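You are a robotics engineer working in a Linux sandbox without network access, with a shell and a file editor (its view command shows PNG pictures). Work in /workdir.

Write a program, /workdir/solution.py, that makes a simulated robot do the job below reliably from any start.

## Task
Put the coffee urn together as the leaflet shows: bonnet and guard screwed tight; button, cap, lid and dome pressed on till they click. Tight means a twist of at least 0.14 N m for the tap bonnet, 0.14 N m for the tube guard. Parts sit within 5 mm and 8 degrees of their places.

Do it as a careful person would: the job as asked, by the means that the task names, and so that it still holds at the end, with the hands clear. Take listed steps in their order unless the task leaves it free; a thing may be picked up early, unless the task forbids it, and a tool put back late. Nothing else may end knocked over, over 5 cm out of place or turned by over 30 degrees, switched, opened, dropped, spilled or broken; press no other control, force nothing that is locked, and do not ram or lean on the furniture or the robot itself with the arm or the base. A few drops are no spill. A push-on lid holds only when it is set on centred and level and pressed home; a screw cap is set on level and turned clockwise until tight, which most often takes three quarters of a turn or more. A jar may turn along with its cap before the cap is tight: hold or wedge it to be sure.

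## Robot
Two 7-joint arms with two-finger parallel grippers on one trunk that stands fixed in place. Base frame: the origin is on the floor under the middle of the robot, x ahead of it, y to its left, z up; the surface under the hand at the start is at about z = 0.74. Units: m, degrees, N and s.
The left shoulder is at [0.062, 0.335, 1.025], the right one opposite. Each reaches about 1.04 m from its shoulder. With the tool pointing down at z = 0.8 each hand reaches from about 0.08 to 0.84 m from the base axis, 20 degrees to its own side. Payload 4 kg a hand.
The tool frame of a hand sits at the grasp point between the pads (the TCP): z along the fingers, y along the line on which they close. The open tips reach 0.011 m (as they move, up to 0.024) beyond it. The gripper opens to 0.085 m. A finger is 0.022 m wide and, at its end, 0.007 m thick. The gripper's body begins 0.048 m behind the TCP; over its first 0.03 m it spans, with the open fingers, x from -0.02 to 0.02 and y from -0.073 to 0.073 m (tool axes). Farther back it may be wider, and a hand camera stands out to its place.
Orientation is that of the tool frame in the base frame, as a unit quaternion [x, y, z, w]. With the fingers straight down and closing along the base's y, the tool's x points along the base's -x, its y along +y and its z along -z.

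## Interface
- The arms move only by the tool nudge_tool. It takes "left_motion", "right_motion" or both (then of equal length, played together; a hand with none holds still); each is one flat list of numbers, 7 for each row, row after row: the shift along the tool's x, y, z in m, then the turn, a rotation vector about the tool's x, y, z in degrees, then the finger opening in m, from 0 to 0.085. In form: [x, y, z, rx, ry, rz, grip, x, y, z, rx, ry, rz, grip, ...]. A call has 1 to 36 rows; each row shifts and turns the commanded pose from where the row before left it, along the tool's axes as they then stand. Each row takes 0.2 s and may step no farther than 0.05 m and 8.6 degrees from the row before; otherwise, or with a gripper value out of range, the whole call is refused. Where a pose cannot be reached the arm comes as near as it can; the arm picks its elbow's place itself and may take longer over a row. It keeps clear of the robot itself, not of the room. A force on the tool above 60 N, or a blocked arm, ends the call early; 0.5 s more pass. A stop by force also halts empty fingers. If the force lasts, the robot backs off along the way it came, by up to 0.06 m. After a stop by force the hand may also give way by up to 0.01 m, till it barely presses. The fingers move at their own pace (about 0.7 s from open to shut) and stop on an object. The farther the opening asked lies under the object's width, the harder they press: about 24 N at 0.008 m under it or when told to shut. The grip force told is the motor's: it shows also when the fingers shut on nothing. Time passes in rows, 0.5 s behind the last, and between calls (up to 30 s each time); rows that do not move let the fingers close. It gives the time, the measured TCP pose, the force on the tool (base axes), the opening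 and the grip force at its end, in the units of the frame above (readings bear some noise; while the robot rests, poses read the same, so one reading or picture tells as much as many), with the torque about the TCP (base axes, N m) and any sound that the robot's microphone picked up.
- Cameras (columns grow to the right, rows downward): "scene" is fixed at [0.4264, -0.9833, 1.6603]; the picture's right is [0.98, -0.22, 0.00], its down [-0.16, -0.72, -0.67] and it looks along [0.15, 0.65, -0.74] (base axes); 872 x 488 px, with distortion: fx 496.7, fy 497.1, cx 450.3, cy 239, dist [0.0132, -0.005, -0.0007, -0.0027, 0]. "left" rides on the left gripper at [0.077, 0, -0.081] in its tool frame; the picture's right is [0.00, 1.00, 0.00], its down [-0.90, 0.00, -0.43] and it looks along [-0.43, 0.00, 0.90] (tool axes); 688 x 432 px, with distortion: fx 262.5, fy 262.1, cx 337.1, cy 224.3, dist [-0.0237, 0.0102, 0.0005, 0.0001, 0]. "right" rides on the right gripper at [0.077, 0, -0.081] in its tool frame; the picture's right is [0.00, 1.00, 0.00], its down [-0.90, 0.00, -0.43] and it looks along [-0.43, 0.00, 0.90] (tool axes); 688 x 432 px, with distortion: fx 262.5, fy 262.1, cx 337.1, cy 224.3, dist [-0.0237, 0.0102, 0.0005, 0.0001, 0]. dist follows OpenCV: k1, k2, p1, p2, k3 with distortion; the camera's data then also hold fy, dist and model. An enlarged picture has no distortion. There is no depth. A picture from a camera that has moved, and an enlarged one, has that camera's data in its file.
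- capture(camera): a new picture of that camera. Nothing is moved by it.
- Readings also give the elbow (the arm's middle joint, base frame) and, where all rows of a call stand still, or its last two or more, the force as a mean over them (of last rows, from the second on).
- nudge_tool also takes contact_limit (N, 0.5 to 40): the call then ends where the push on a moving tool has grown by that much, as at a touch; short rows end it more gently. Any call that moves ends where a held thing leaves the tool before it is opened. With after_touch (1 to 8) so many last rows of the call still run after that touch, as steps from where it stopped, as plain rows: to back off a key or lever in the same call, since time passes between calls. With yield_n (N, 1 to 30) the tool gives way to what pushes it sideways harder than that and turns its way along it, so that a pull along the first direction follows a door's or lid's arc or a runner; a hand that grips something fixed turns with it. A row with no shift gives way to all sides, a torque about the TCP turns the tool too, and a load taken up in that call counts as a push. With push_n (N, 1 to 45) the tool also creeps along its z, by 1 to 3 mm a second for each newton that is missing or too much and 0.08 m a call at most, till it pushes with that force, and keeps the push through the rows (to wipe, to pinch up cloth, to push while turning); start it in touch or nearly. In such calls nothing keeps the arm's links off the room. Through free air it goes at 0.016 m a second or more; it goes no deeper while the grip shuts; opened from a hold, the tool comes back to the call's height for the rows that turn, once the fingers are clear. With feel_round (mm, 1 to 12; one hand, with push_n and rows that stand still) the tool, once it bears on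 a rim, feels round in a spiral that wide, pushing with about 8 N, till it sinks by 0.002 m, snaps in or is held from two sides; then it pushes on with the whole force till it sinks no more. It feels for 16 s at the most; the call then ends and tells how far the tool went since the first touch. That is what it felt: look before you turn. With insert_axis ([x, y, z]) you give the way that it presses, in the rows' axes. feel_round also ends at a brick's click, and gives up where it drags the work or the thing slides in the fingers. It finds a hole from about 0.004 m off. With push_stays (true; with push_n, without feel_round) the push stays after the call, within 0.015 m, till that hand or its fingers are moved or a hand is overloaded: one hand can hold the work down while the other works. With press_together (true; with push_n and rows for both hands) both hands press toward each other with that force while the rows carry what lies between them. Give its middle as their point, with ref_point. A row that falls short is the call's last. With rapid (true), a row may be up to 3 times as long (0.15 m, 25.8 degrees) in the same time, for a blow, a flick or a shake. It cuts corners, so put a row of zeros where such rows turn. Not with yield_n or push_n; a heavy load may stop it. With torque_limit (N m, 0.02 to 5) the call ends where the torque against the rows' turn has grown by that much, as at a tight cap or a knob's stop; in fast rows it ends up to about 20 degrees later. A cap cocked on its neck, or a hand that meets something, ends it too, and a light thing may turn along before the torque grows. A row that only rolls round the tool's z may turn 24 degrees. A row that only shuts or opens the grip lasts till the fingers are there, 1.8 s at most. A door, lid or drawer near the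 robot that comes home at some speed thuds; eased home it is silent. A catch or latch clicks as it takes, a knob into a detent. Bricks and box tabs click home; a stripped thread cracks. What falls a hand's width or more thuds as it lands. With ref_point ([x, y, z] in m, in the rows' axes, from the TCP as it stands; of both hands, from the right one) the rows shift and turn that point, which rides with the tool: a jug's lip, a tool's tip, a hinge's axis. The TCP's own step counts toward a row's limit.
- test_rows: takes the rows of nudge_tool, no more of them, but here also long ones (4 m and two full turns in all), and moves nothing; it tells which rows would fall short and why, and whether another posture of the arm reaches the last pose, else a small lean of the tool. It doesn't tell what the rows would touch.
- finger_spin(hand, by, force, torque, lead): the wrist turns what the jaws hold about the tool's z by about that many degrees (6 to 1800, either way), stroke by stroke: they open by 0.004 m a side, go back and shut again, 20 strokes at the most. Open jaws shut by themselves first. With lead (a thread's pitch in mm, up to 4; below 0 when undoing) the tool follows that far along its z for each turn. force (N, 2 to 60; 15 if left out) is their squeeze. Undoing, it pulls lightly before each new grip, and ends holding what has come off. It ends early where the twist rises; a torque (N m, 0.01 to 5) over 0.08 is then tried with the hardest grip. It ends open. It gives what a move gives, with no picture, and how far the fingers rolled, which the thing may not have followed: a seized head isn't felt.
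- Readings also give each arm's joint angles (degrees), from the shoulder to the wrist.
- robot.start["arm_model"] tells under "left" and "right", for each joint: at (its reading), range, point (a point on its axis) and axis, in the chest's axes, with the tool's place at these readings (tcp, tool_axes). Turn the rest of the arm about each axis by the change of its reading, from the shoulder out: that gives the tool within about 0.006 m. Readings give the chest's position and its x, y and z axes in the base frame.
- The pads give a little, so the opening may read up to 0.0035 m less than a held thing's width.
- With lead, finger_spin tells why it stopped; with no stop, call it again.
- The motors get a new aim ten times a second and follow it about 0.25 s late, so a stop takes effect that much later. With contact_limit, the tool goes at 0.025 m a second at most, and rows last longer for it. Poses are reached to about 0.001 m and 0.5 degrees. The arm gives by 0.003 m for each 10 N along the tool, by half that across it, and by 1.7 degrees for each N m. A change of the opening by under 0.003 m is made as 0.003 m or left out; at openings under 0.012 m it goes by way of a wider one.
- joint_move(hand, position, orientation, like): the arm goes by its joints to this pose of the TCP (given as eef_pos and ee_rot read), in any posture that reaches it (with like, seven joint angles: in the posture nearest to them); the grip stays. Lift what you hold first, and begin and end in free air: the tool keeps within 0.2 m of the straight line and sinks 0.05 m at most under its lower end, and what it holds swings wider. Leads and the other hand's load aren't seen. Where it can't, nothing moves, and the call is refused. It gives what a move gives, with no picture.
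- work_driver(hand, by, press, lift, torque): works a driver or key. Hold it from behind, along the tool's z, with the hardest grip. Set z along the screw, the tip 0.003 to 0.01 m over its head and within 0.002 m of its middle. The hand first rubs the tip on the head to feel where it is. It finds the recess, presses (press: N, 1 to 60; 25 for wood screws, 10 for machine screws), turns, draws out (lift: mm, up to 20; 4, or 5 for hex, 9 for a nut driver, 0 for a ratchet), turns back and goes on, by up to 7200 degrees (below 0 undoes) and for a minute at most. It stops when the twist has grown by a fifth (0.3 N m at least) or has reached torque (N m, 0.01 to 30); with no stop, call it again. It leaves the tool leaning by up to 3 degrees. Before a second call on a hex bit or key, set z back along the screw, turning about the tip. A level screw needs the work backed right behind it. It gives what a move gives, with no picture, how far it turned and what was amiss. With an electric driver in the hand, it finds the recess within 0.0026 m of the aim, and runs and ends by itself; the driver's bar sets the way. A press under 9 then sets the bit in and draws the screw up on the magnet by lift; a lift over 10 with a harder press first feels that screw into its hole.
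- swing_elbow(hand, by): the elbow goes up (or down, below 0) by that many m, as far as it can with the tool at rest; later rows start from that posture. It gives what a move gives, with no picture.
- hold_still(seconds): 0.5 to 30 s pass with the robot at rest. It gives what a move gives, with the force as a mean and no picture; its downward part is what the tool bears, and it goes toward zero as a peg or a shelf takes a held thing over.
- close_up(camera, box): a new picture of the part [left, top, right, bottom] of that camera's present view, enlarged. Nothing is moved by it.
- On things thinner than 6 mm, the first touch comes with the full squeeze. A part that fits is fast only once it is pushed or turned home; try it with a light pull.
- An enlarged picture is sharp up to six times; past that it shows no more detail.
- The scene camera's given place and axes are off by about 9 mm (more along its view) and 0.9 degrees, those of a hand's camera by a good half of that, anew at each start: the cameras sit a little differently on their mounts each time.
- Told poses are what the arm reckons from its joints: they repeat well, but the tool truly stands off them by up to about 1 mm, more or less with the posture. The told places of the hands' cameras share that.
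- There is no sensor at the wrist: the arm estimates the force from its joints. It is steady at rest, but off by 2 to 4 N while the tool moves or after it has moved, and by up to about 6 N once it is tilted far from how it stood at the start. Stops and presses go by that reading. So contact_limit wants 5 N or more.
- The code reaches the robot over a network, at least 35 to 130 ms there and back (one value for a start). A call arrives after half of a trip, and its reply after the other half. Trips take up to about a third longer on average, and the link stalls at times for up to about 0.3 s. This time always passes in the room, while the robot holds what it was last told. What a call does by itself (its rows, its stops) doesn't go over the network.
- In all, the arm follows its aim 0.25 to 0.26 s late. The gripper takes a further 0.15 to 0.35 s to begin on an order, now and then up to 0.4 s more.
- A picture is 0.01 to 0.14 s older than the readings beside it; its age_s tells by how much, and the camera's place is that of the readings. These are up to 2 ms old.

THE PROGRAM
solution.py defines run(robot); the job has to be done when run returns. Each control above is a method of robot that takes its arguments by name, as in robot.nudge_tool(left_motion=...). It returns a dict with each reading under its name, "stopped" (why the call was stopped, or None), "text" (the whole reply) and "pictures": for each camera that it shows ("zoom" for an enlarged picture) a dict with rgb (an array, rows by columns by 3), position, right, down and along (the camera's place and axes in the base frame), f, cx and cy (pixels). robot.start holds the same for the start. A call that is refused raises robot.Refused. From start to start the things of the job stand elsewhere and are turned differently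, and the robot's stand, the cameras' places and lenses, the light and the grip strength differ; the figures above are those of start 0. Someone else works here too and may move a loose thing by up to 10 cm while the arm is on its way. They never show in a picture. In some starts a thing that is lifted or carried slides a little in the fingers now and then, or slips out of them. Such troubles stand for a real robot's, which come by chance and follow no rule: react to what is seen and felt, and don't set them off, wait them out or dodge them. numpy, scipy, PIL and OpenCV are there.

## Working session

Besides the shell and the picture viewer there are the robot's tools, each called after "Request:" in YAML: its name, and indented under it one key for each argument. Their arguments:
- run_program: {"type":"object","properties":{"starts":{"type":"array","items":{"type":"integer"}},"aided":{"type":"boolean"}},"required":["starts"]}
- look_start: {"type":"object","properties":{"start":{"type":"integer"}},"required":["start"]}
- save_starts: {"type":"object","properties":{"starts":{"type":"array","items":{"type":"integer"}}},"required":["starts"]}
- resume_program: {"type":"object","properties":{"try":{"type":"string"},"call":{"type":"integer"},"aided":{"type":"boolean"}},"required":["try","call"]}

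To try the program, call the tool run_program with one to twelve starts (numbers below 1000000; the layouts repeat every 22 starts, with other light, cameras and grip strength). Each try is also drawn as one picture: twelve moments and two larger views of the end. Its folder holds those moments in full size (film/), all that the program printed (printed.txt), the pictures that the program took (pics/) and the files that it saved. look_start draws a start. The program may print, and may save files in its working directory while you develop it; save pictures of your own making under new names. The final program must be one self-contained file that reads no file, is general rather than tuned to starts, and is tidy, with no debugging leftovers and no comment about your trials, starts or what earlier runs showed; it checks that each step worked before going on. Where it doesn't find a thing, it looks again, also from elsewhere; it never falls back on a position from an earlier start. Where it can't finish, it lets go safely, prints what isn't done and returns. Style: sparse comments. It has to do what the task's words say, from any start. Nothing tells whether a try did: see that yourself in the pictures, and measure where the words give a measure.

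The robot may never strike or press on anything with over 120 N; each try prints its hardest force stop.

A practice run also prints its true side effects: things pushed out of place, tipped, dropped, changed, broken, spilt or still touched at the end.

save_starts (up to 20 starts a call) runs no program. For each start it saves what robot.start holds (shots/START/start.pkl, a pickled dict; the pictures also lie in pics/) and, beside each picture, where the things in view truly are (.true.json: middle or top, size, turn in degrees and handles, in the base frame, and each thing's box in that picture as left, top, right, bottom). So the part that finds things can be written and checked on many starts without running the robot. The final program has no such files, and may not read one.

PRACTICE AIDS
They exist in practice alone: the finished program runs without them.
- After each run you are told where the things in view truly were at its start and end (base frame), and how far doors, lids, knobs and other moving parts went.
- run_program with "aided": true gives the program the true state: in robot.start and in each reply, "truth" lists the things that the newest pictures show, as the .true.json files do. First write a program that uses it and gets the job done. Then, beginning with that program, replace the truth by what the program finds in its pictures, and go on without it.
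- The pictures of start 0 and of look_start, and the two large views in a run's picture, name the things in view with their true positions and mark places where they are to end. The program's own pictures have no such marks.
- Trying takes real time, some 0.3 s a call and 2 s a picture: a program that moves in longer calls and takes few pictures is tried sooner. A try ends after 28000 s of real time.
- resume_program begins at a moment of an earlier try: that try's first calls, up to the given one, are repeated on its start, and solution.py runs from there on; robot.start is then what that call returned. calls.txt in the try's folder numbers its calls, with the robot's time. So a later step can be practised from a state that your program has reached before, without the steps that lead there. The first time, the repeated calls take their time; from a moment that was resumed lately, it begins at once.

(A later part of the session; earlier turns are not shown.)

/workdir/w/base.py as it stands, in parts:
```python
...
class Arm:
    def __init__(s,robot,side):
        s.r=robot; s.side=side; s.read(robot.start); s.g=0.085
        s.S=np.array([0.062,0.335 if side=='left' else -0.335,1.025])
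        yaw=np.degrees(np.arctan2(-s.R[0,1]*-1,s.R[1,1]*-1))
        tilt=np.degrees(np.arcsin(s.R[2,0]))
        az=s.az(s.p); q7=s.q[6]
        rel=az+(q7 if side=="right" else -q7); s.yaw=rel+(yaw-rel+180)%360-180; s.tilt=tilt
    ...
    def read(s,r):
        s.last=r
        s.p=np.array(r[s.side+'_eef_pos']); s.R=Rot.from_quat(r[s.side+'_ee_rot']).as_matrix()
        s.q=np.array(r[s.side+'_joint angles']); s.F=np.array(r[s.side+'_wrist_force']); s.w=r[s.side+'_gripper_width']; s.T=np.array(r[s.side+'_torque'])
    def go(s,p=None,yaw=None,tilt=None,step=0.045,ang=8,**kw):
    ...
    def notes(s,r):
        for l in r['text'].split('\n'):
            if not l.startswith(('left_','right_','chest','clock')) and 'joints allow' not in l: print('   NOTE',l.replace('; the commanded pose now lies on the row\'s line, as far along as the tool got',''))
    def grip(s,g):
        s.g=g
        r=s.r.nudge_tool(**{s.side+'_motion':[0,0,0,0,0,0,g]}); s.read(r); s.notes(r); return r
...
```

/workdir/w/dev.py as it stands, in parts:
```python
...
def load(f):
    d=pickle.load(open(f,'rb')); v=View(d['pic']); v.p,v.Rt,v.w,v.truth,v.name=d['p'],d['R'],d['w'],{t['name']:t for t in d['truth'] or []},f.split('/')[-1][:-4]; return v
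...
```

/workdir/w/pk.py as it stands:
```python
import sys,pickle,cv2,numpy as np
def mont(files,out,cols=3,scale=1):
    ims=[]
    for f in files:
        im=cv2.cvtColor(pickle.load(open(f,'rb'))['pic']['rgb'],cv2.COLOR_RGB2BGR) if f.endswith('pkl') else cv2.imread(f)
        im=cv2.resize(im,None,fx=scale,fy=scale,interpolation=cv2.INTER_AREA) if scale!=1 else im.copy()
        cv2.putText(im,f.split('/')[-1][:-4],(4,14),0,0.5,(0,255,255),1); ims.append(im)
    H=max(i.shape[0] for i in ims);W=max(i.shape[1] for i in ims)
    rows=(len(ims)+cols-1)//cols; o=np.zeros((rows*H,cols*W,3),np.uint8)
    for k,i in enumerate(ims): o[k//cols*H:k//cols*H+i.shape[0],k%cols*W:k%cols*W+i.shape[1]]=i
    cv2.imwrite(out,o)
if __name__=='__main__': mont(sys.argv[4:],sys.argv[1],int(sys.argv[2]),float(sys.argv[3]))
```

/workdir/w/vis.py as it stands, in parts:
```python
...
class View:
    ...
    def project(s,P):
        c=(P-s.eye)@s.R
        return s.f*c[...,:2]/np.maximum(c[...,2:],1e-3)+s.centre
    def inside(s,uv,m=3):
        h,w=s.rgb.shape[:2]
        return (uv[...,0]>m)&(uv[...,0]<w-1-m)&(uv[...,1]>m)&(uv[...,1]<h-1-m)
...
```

View /workdir/w/m1.png

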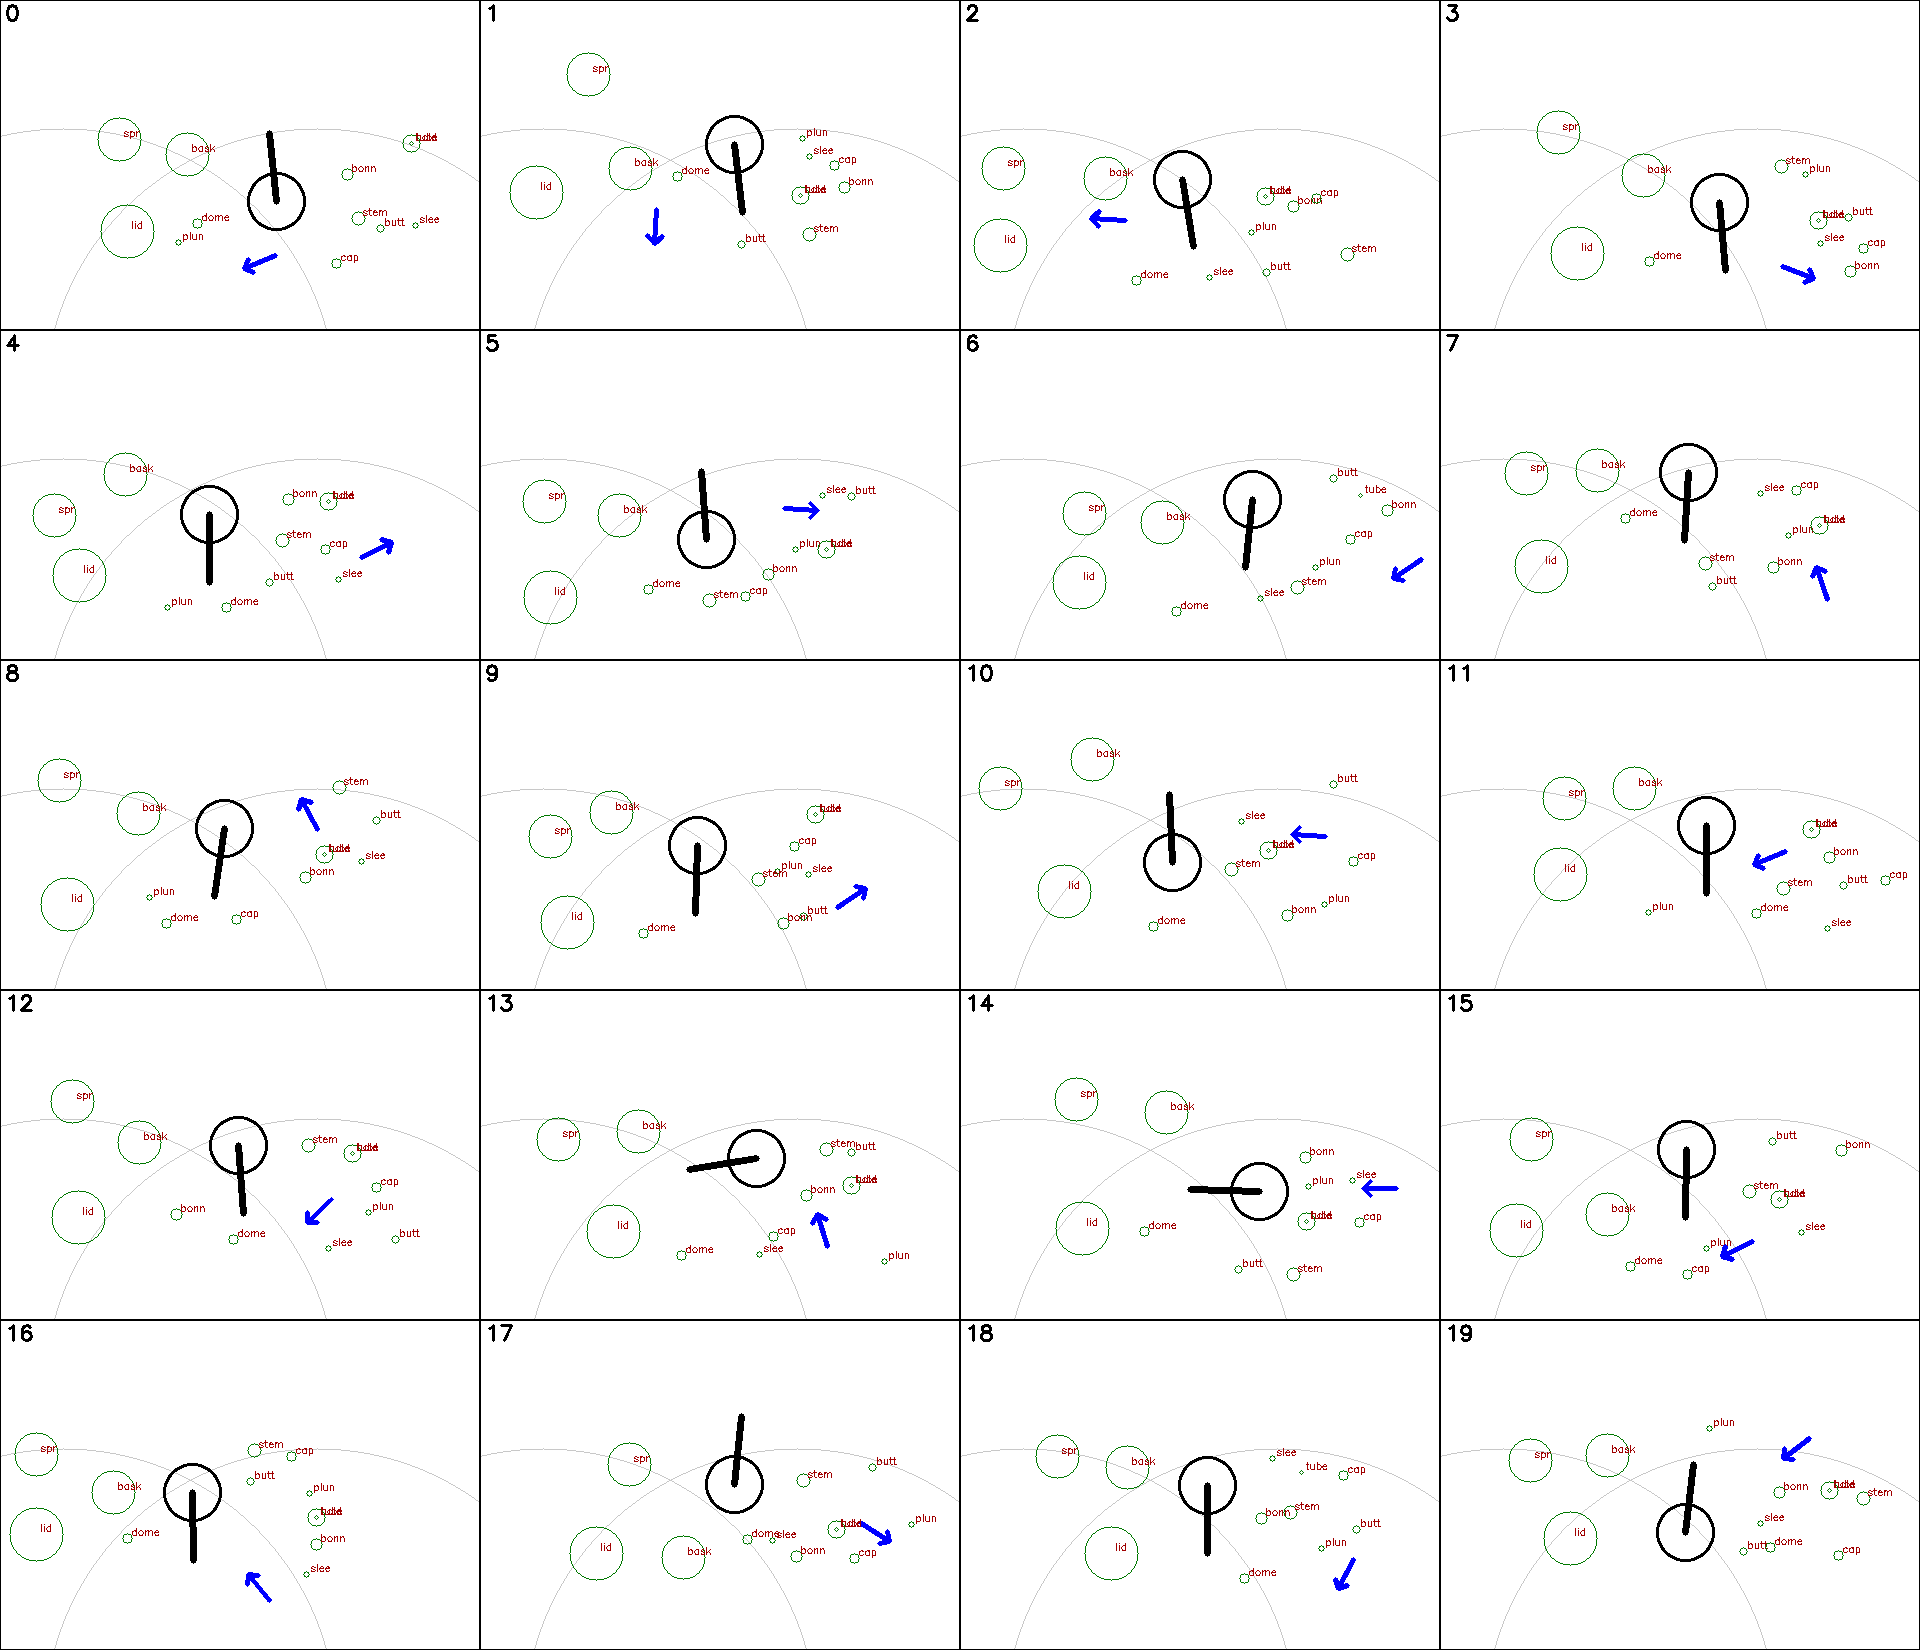

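```bash
cd /workdir; python3 w/pk.py w/m1.png 3 0.95 shots/{1,6,9,13,17,19}/pics/000_right.png shots/{1,8,14}/pics/000_left.png; python3 w/pk.py w/m2.png 5 0.45 shots/{0..19}/pics/000_scene.png
```

```text
(no output)
```

View /workdir/w/m1.png

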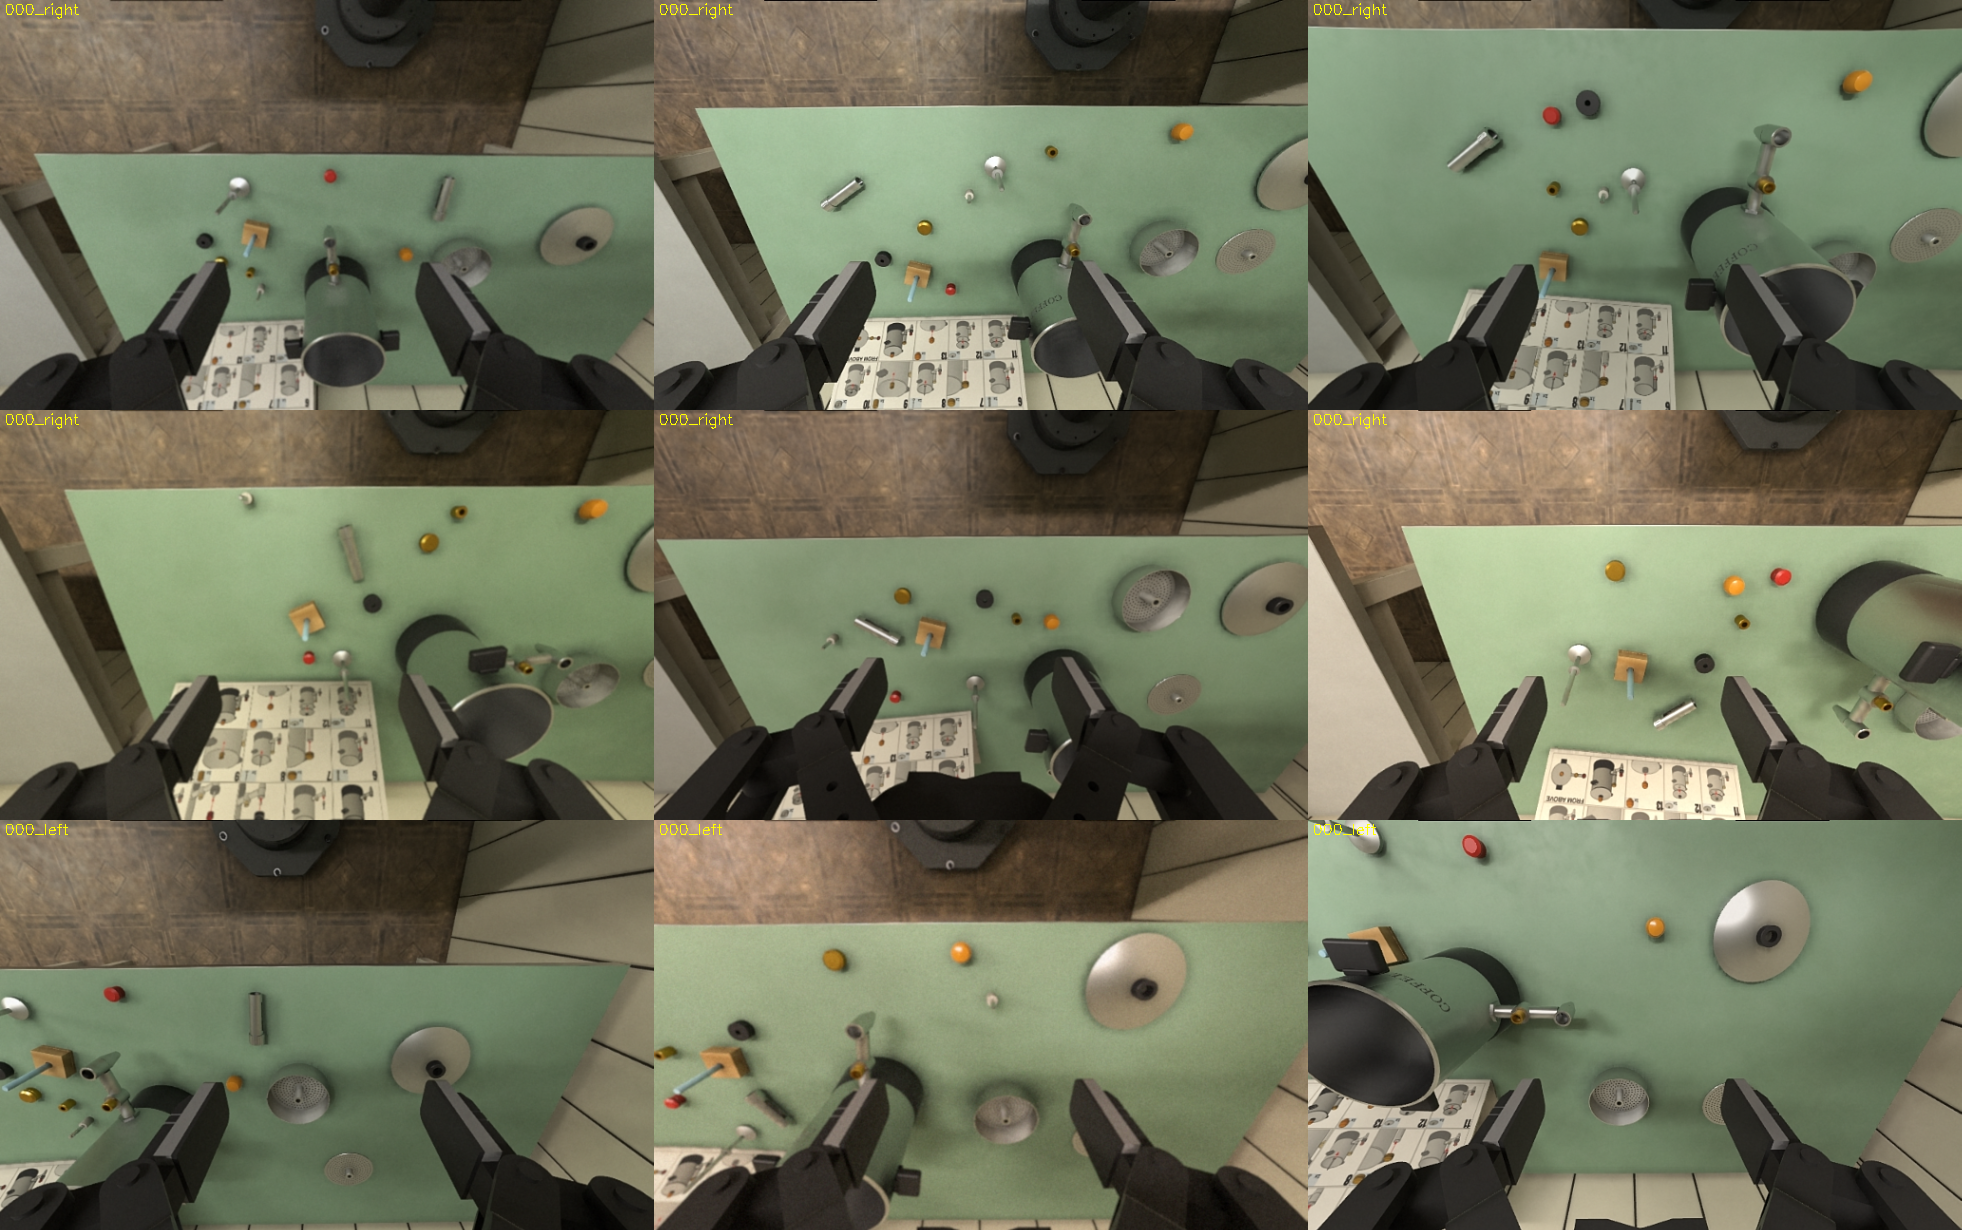

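View /workdir/w/m2.png

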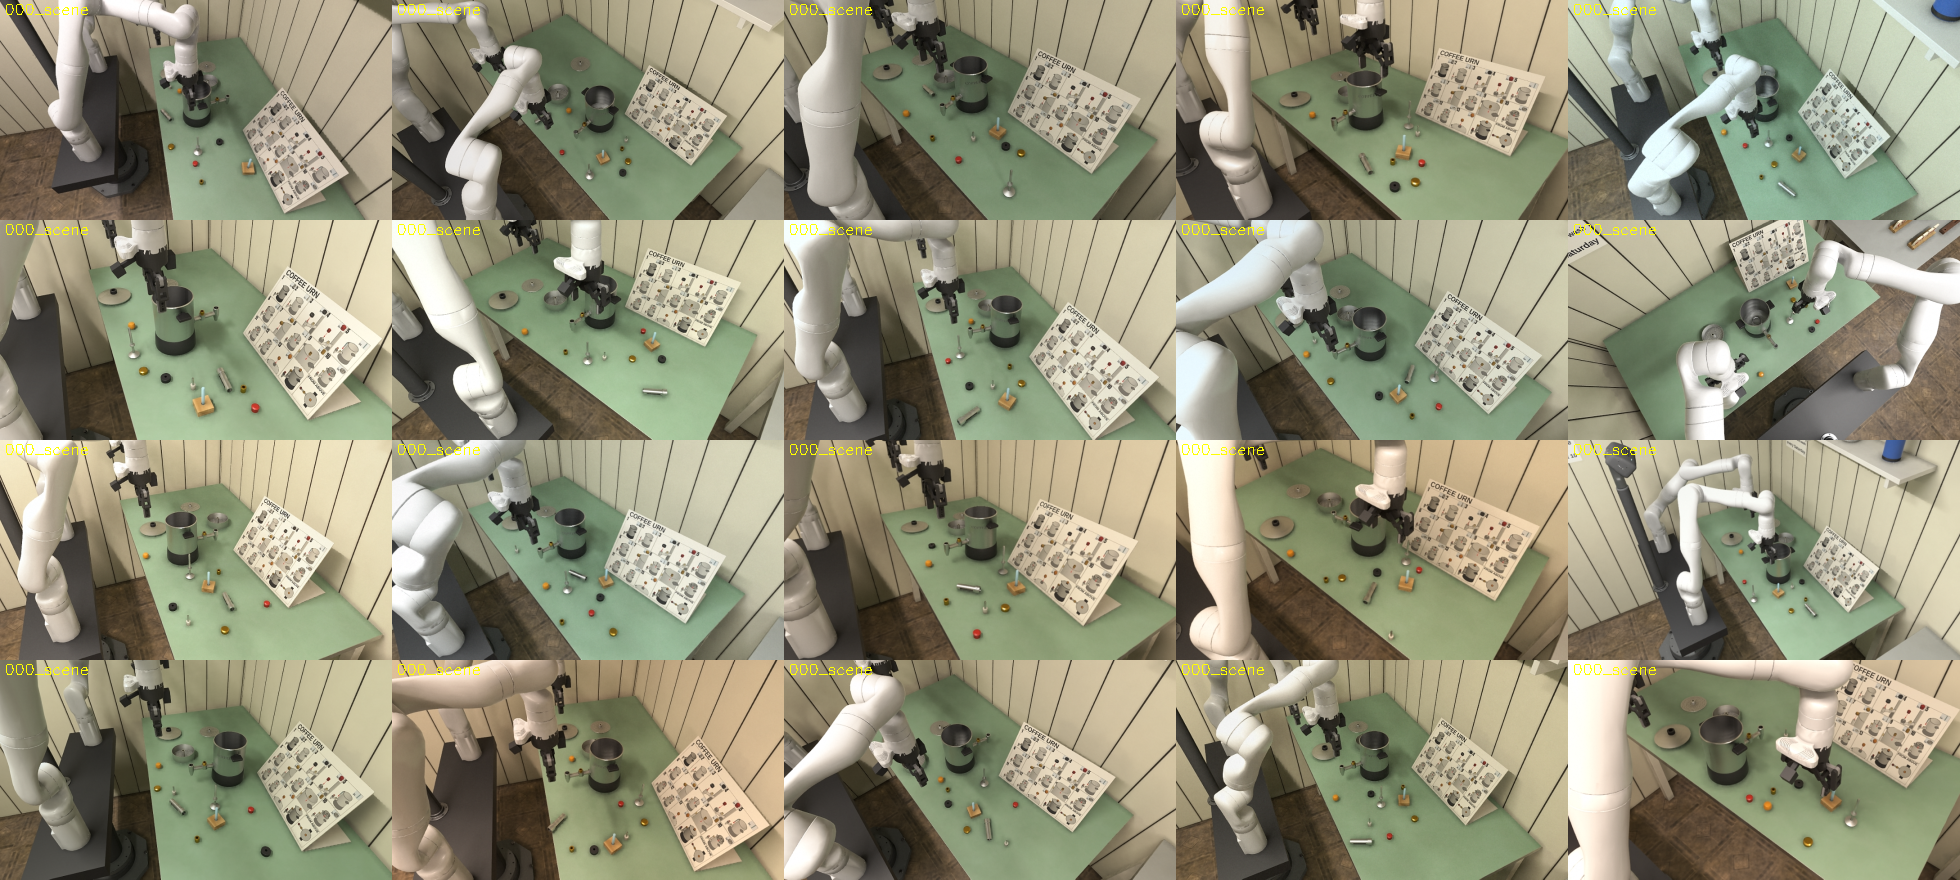

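```bash
cd /workdir; cat > w/ortho.py <<'E'
import sys; sys.path.insert(0,'/workdir/w')
from dev import *
ims=[]
for k in range(20):
    d=pickle.load(open(f'/workdir/shots/{k}/start.pkl','rb'))
    X,Y=np.meshgrid(np.arange(1.3,0.15,-0.005),np.arange(0.95,-1.15,-0.005),indexing='ij')
    P=np.stack([X,Y,X*0+0.74],-1); G=np.zeros(X.shape,bool)
    for c in('left','right','scene'):
        v=View(d['pictures'][c]); uv=v.project(P); im=cv2.remap(cv2.GaussianBlur(v.rgb,(0,0),1),uv.astype(np.float32),None,1).astype(float)+1
        G|=v.inside(uv)&(im[...,1]>1.06*im[...,0])&(im[...,1]>1.1*im[...,2])&(im[...,1]>50)
    G=cv2.morphologyEx(G.astype(np.uint8),cv2.MORPH_OPEN,np.ones((5,5)))>0
    print(k,'x %.2f %.2f y %.2f %.2f'%(np.percentile(X[G],.3),np.percentile(X[G],99.7),np.percentile(Y[G],.3),np.percentile(Y[G],99.7)),[ (np.round(d[s+'_eef_pos'],2),round(d[s+'_joint angles'][6]),round(d[s+'_gripper_width'],3)) for s in('left','right')],np.round(d['chest position'],3))
E
python3 w/ortho.py
```

```text
0 x 0.37 1.11 y -0.89 0.50 [(array([0.45, 0.08, 1.06]), 142, 0.085), (array([ 0.52, -0.4 ,  1.06]), -150, 0.085)] [0.    0.    1.025]
1 x 0.44 1.17 y -0.76 0.65 [(array([0.44, 0.15, 1.07]), 144, 0.085), (array([ 0.41, -0.21,  1.13]), 145, 0.085)] [ 0.    -0.     1.025]
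2 x 0.34 1.08 y -0.76 0.66 [(array([0.43, 0.16, 1.08]), 146, 0.085), (array([ 0.42, -0.18,  1.09]), 142, 0.085)] [-0.    -0.     1.025]
3 x 0.34 1.08 y -0.91 0.50 [(array([0.54, 0.06, 1.08]), 144, 0.085), (array([ 0.46, -0.43,  1.09]), -140, 0.085)] [-0.     0.     1.025]
4 x 0.32 1.15 y -0.75 0.85 [(array([0.46, 0.07, 1.07]), 140, 0.085), (array([ 0.46, -0.3 ,  1.05]), 143, 0.085)] [-0.     0.     1.025]
5 x 0.34 1.07 y -0.77 0.66 [(array([0.43, 0.16, 1.07]), 143, 0.085), (array([ 0.47, -0.27,  1.06]), 140, 0.085)] [-0.     0.     1.025]
6 x 0.34 1.05 y -0.91 0.51 [(array([0.54, 0.02, 1.07]), 143, 0.085), (array([ 0.39, -0.43,  1.12]), -146, 0.085)] [ 0.    -0.     1.025]
7 x 0.38 1.09 y -0.84 0.54 [(array([0.44, 0.12, 1.12]), 143, 0.085), (array([ 0.47, -0.27,  1.05]), 149, 0.085)] [ 0.    -0.     1.025]
8 x 0.38 1.11 y -0.75 0.64 [(array([0.45, 0.08, 1.04]), 138, 0.085), (array([ 0.41, -0.2 ,  1.13]), 144, 0.085)] [ 0.    -0.     1.025]
9 x 0.33 1.06 y -0.76 0.64 [(array([0.43, 0.16, 1.13]), 148, 0.085), (array([ 0.49, -0.24,  1.06]), 142, 0.085)] [-0.     0.     1.025]
10 x 0.39 1.12 y -0.73 0.67 [(array([0.44, 0.15, 1.1 ]), 148, 0.085), (array([ 0.41, -0.21,  1.11]), 134, 0.085)] [0.    0.    1.025]
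11 x 0.38 1.11 y -0.90 0.50 [(array([0.46, 0.06, 1.12]), 140, 0.085), (array([ 0.42, -0.34,  1.07]), 140, 0.085)] [-0.    -0.     1.025]
12 x 0.39 1.10 y -0.79 0.60 [(array([0.44, 0.11, 1.11]), 144, 0.085), (array([ 0.46, -0.29,  1.06]), 143, 0.085)] [0.    0.    1.025]
13 x 0.39 1.11 y -0.86 0.55 [(array([0.45, 0.08, 1.11]), 141, 0.085), (array([ 0.49, -0.46,  1.09]), -142, 0.085)] [-0.    -0.     1.025]
14 x 0.34 1.07 y -0.88 0.53 [(array([ 0.54, -0.02,  1.07]), 145, 0.085), (array([ 0.43, -0.44,  1.1 ]), -143, 0.085)] [0.    0.    1.025]
15 x 0.35 1.07 y -0.84 0.54 [(array([0.45, 0.1 , 1.1 ]), 142, 0.085), (array([ 0.41, -0.21,  1.09]), 141, 0.085)] [0.    0.    1.025]
16 x 0.39 1.11 y -0.70 0.69 [(array([0.51, 0.19, 1.05]), 145, 0.085), (array([ 0.42, -0.19,  1.08]), 137, 0.085)] [-0.     0.     1.025]
17 x 0.39 1.11 y -0.90 0.49 [(array([0.54, 0.06, 1.11]), 145, 0.085), (array([ 0.42, -0.35,  1.09]), 142, 0.085)] [0.    0.    1.025]
18 x 0.40 1.13 y -0.83 0.58 [(array([0.38, 0.03, 1.05]), 129, 0.085), (array([ 0.43, -0.33,  1.12]), 144, 0.085)] [-0.    -0.     1.025]
19 x 0.45 1.15 y -0.86 0.52 [(array([ 0.38, -0.  ,  1.04]), 126, 0.085), (array([ 0.49, -0.52,  1.03]), -142, 0.085)] [0.    0.    1.025]
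```

```bash
cd /workdir; sed -n 20,30p runs/008_start4/calls.txt | cut -c1-220; cp w/base.py solution.py; cat >> solution.py <<'E'
def run(robot):
    A=Arm(robot,'right'); A.g=0.042
    def st(tag):
        tr=[(t['centre'][2],t['yaw']) for t in A.last.get('truth',[]) if t['name'] in('tap bonnet','urn body')]
        print('%s t %.0f yaw %.0f bottom %.1f'%(tag,A.last['clock'],A.yaw,(A.p[2]-0.0235-0.003-0.74)*1000),'F',A.F,'T',A.T,'w',A.w,A.last['right_finger_force'],tr)
    st('start')
    for i in range(3):
        r=robot.finger_spin(hand='right',by=720,lead=1.5,torque=0.2); A.read(r); A.notes(r); A.__init__(type('R',(),{'start':r}),'right'); A.r=robot; st('spin')
        if 'twist' in r['text'] or 'tight' in r['text']: break
    A.g=0.042; p=np.array([A.p[0],A.p[1],0.74+0.096+0.0265]); A.go(p,yaw=90); A.grip(0.031); st('shut')
    for i in range(24):
        A.go(p,yaw=90-4*(i+1)); st('turn')
    A.grip(0.02)
    for i in range(10):
        A.go(p,yaw=A.yaw-4); st('turn')
    A.grip(0.042); A.go(p+[0,0,0.06])
E
```

```text
20 33.7 s nudge_tool
21 35.7 s nudge_tool
22 37.7 s nudge_tool
23 38.7 s nudge_tool
24 39.5 s nudge_tool
25 44.2 s nudge_tool
26 94.7 s finger_spin
27 96.0 s nudge_tool
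28 97.2 s nudge_tool
29 97.3 s close_up
30 98.6 s nudge_tool
```

Request:
resume_program:
  try: "008_start4"
  call: 26
  aided: true

```text
start 4: the program ran to its end; ended at 198 s after 40 calls; force stops 0; side effects: none; picture: runs/010_start4/film.png
truly, at the start (base frame, m): urn body middle [0.58, -0.05, 0.842], turned -90.0 degrees; tap plunger middle [0.389, 0.062, 0.765], turned -100.0 degrees; sight tube middle [0.668, -0.364, 0.787], turned -68.0 degrees; pump stem middle [0.565, -0.242, 0.804], turned 37.0 degrees; spacer sleeve middle [0.461, -0.388, 0.75], turned 93.0 degrees; coffee basket middle [0.738, 0.172, 0.76], turned 107.0 degrees; spreader plate middle [0.63, 0.359, 0.749], turned 82.0 degrees; tap bonnet middle [0.672, -0.258, 0.747], turned -95.0 degrees; tap button middle [0.455, -0.207, 0.749], turned 115.0 degrees; tube guard middle [0.54, -0.488, 0.752], turned -64.0 degrees; guard cap middle [0.542, -0.355, 0.747], turned -140.0 degrees; urn lid middle [0.472, 0.292, 0.76], turned 177.0 degrees; lid dome middle [0.387, -0.094, 0.754], turned -17.0 degrees; tube holder middle [0.668, -0.364, 0.751], turned -68.0 degrees
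truly, at the end (base frame, m): urn body middle [0.58, -0.054, 0.842], turned -91.0 degrees; tap plunger middle [0.462, -0.053, 0.843], turned -94.0 degrees; sight tube middle [0.668, -0.364, 0.787], turned -68.0 degrees; pump stem middle [0.565, -0.242, 0.804], turned 37.0 degrees; spacer sleeve middle [0.461, -0.388, 0.75], turned 93.0 degrees; coffee basket middle [0.738, 0.172, 0.76], turned 107.0 degrees; spreader plate middle [0.63, 0.359, 0.749], turned 82.0 degrees; tap bonnet middle [0.461, -0.053, 0.843], turned 2.0 degrees; tap button middle [0.455, -0.207, 0.749], turned 115.0 degrees; tube guard middle [0.54, -0.488, 0.752], turned -64.0 degrees; guard cap middle [0.542, -0.355, 0.747], turned -140.0 degrees; urn lid middle [0.472, 0.292, 0.76], turned 177.0 degrees; lid dome middle [0.387, -0.094, 0.754], turned -17.0 degrees; tube holder middle [0.668, -0.364, 0.751], turned -68.0 degrees
aw 38 bottom 95.8 F [-5.4  3.5  0.6] T [-0.05 -0.14  0.28] w 0.0327 18.0 [(0.843, -91.0), (0.843, 2.0)]
turn t 176 yaw 34 bottom 95.8 F [-4.4  4.8  1.3] T [-0.16 -0.08  0.2 ] w 0.0327 20.0 [(0.843, -91.0), (0.843, 2.0)]
turn t 177 yaw 30 bottom 95.6 F [-1.2  2.5  0.7] T [0.08 0.16 0.21] w 0.0327 20.5 [(0.843, -91.0), (0.843, 2.0)]
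turn t 178 yaw 26 bottom 96.4 F [1.9 1.1 1.1] T [-0.09  0.04  0.16] w 0.0327 19.0 [(0.843, -91.0), (0.844, 2.0)]
turn t 179 yaw 22 bottom 96.3 F [ 3.4  1.3 -1.4] T [-0.05 -0.03  0.08] w 0.0327 19.8 [(0.843, -91.0), (0.844, 2.0)]
turn t 180 yaw 18 bottom 95.9 F [ 2.9 -0.5 -0.7] T [ 0.1  -0.12  0.1 ] w 0.0327 19.2 [(0.843, -91.0), (0.843, 2.0)]
turn t 181 yaw 14 bottom 97.6 F [-1.6 -0.6  1.4] T [ 0.   -0.13  0.09] w 0.0327 18.9 [(0.843, -91.0), (0.844, 2.0)]
turn t 182 yaw 10 bottom 96.2 F [-3.   0.8  1.8] T [ 0.16 -0.04  0.14] w 0.0327 19.8 [(0.843, -91.0), (0.844, 2.0)]
turn t 182 yaw 6 bottom 95.5 F [-1.9  1.   1. ] T [ 0.16 -0.02  0.23] w 0.0327 18.9 [(0.843, -91.0), (0.843, 2.0)]
turn t 183 yaw 2 bottom 95.9 F [-0.2  1.2  1.5] T [0.11 0.31 0.04] w 0.0327 19.7 [(0.843, -91.0), (0.843, 2.0)]
turn t 184 yaw -2 bottom 95.6 F [1.5 0.9 0.2] T [-0.01  0.18  0.04] w 0.0327 19.2 [(0.843, -90.0), (0.843, 3.0)]
turn t 185 yaw -6 bottom 95.8 F [ 4.3 -0.6  2.6] T [0.16 0.33 0.13] w 0.0323 19.2 [(0.843, -91.0), (0.843, 2.0)]
turn t 187 yaw -10 bottom 96.0 F [2.7 2.4 1.3] T [0.02 0.15 0.51] w 0.0327 40.7 [(0.843, -91.0), (0.843, 2.0)]
turn t 188 yaw -13 bottom 96.0 F [-0.2  4.1  1.6] T [ 0.02 -0.28  0.7 ] w 0.0327 40.9 [(0.842, -91.0), (0.843, 2.0)]
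turn t 189 yaw -17 bottom 96.2 F [-0.6  2.4  1.4] T [ 0.26 -0.02  0.66] w 0.0327 41.1 [(0.843, -91.0), (0.843, 2.0)]
turn t 190 yaw -21 bottom 96.1 F [0.7 3.  0.1] T [-0.06  0.19  0.63] w 0.0327 41.1 [(0.843, -90.0), (0.843, 2.0)]
turn t 191 yaw -25 bottom 96.3 F [0.9 0.8 1.4] T [-0.16  0.19  0.47] w 0.0327 41.2 [(0.842, -90.0), (0.843, 2.0)]
turn t 192 yaw -30 bottom 96.0 F [4.5 1.4 2.1] T [-0.07  0.16  0.48] w 0.0327 41.7 [(0.842, -91.0), (0.843, 2.0)]
turn t 193 yaw -34 bottom 96.1 F [3.  3.8 1.7] T [ 0.05 -0.01  0.44] w 0.0327 40.4 [(0.842, -91.0), (0.843, 2.0)]
turn t 194 yaw -38 bottom 96.1 F [2.4 3.1 3.5] T [0.33 0.1  0.3 ] w 0.0323 40.4 [(0.842, -90.0), (0.843, 3.0)]
turn t 195 yaw -41 bottom 96.0 F [0.2 2.9 3.9] T [0.03 0.11 0.51] w 0.0323 39.8 [(0.842, -90.0), (0.843, 3.0)]
turn t 196 yaw -45 bottom 96.1 F [0.3 4.6 2.8] T [ 0.1  -0.23  0.69] w 0.0323 39.8 [(0.843, -91.0), (0.843, 2.0)]
```

```bash
cd /workdir; cut -c1-260 runs/010_start4/printed.txt | head -24; grep -c NOTE runs/010_start4/printed.txt
```

```text
start t 95 yaw -90 bottom 99.7 F [ 1.8 -0.4  1.2] T [-0.01 -0.02 -0.06] w 0.0485 0.0 [(0.842, -90.0), (0.845, -97.0)]
   NOTE fingers rolled: 582.0
   NOTE strokes: 5
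   NOTE stopped: the twist at the wrist rose to the torque asked for
spin t 154 yaw -106 bottom 98.4 F [-0.2 -0.6  1.5] T [-0.03 -0.28 -0.13] w 0.0492 0.0 [(0.842, -90.0), (0.843, 6.0)]
shut t 161 yaw 90 bottom 95.9 F [ 1.2 -1.   1.6] T [ 0.09 -0.05 -0.08] w 0.0327 19.1 [(0.842, -90.0), (0.843, 6.0)]
turn t 162 yaw 86 bottom 95.9 F [1.5 0.8 2.8] T [-0.17  0.01 -0.02] w 0.0323 19.4 [(0.842, -90.0), (0.843, 6.0)]
turn t 163 yaw 82 bottom 95.8 F [-0.1 -2.7  1.4] T [0.21 0.02 0.  ] w 0.032 17.4 [(0.842, -90.0), (0.843, 6.0)]
   NOTE stopped in row 1 (right hand): the held thing left the tool; the commanded pose is now the measured one
turn t 165 yaw 78 bottom 96.1 F [0.  0.  0.7] T [ 0.17  0.3  -0.05] w 0.032 1.9 [(0.842, -90.0), (0.843, 3.0)]
turn t 167 yaw 74 bottom 96.5 F [-1.9  0.9  1.8] T [ 0.03  0.05 -0.01] w 0.0323 40.3 [(0.842, -90.0), (0.843, 3.0)]
turn t 168 yaw 71 bottom 96.2 F [-0.8  2.9  2.7] T [ 0.14 -0.08  0.75] w 0.0323 40.5 [(0.842, -92.0), (0.843, 1.0)]
turn t 169 yaw 65 bottom 96.3 F [-1.7  3.5  1.8] T [0.05 0.07 0.25] w 0.0327 22.1 [(0.842, -91.0), (0.843, 2.0)]
turn t 170 yaw 62 bottom 96.2 F [-4.3  2.   3.1] T [0.07 0.31 0.16] w 0.0327 20.4 [(0.842, -91.0), (0.843, 2.0)]
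turn t 171 yaw 58 bottom 96.2 F [-7.1 -0.8  4.2] T [0.04 0.13 0.19] w 0.0327 20.2 [(0.842, -91.0), (0.843, 2.0)]
turn t 172 yaw 54 bottom 95.9 F [-8.9  2.2  5.8] T [-0.27  0.15  0.09] w 0.0327 20.0 [(0.842, -91.0), (0.843, 2.0)]
turn t 173 yaw 50 bottom 95.7 F [-8.2  1.2  4.1] T [0.04 0.15 0.02] w 0.0327 19.4 [(0.842, -91.0), (0.843, 2.0)]
turn t 174 yaw 46 bottom 95.4 F [-7.1  2.3  2.6] T [-0.11  0.04  0.36] w 0.0323 17.8 [(0.843, -91.0), (0.843, 2.0)]
turn t 174 yaw 42 bottom 95.4 F [-6.9  2.4  4.2] T [-0.07  0.16  0.3 ] w 0.0323 18.3 [(0.843, -91.0), (0.843, 1.0)]
turn t 175 yaw 38 bottom 95.8 F [-5.4  3.5  0.6] T [-0.05 -0.14  0.28] w 0.0327 18.0 [(0.843, -91.0), (0.843, 2.0)]
turn t 176 yaw 34 bottom 95.8 F [-4.4  4.8  1.3] T [-0.16 -0.08  0.2 ] w 0.0327 20.0 [(0.843, -91.0), (0.843, 2.0)]
turn t 177 yaw 30 bottom 95.6 F [-1.2  2.5  0.7] T [0.08 0.16 0.21] w 0.0327 20.5 [(0.843, -91.0), (0.843, 2.0)]
turn t 178 yaw 26 bottom 96.4 F [1.9 1.1 1.1] T [-0.09  0.04  0.16] w 0.0327 19.0 [(0.843, -91.0), (0.844, 2.0)]
turn t 179 yaw 22 bottom 96.3 F [ 3.4  1.3 -1.4] T [-0.05 -0.03  0.08] w 0.0327 19.8 [(0.843, -91.0), (0.844, 2.0)]
4
```

```bash
cd /workdir; cp w/base.py solution.py; cat >> solution.py <<'E'
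def run(robot):
    out=[]
    L,R=Arm(robot,'left'),Arm(robot,'right')
    def rec(A,r): out.append(dict(side=A.side,pic=r['pictures'][A.side],p=A.p,R=A.R,w=A.w,truth=r.get('truth')))
    rec(L,robot.start); rec(R,robot.start)
    def at(A,q,pic=True):
        A.go(q[:3],q[3],q[4]); print(A.side,q,'err',(A.p-q[:3])*1000,np.round([A.yaw-q[3],A.tilt-q[4]],2),A.q,A.last[A.side+'_elbow'])
        if pic: rec(A,robot.capture(camera=A.side))
    at(R,(0.34,-0.36,1.12,0,15))
    for q in [(0.50,0.08,1.06,-90,0),(0.62,0.02,1.08,-30,28),(0.66,0.25,1.08,-10,28),(0.50,0.25,1.06,90,0),(0.34,0.36,1.12,0,15)]: at(L,q)
    for q in [(0.50,-0.55,1.06,-90,0),(0.66,-0.50,1.08,0,28),(0.66,-0.20,1.08,15,28),(0.50,-0.28,1.06,90,0)]: at(R,q)
    pickle.dump(out,open('survey.pkl','wb'))
E
```

```text
(no output)
```

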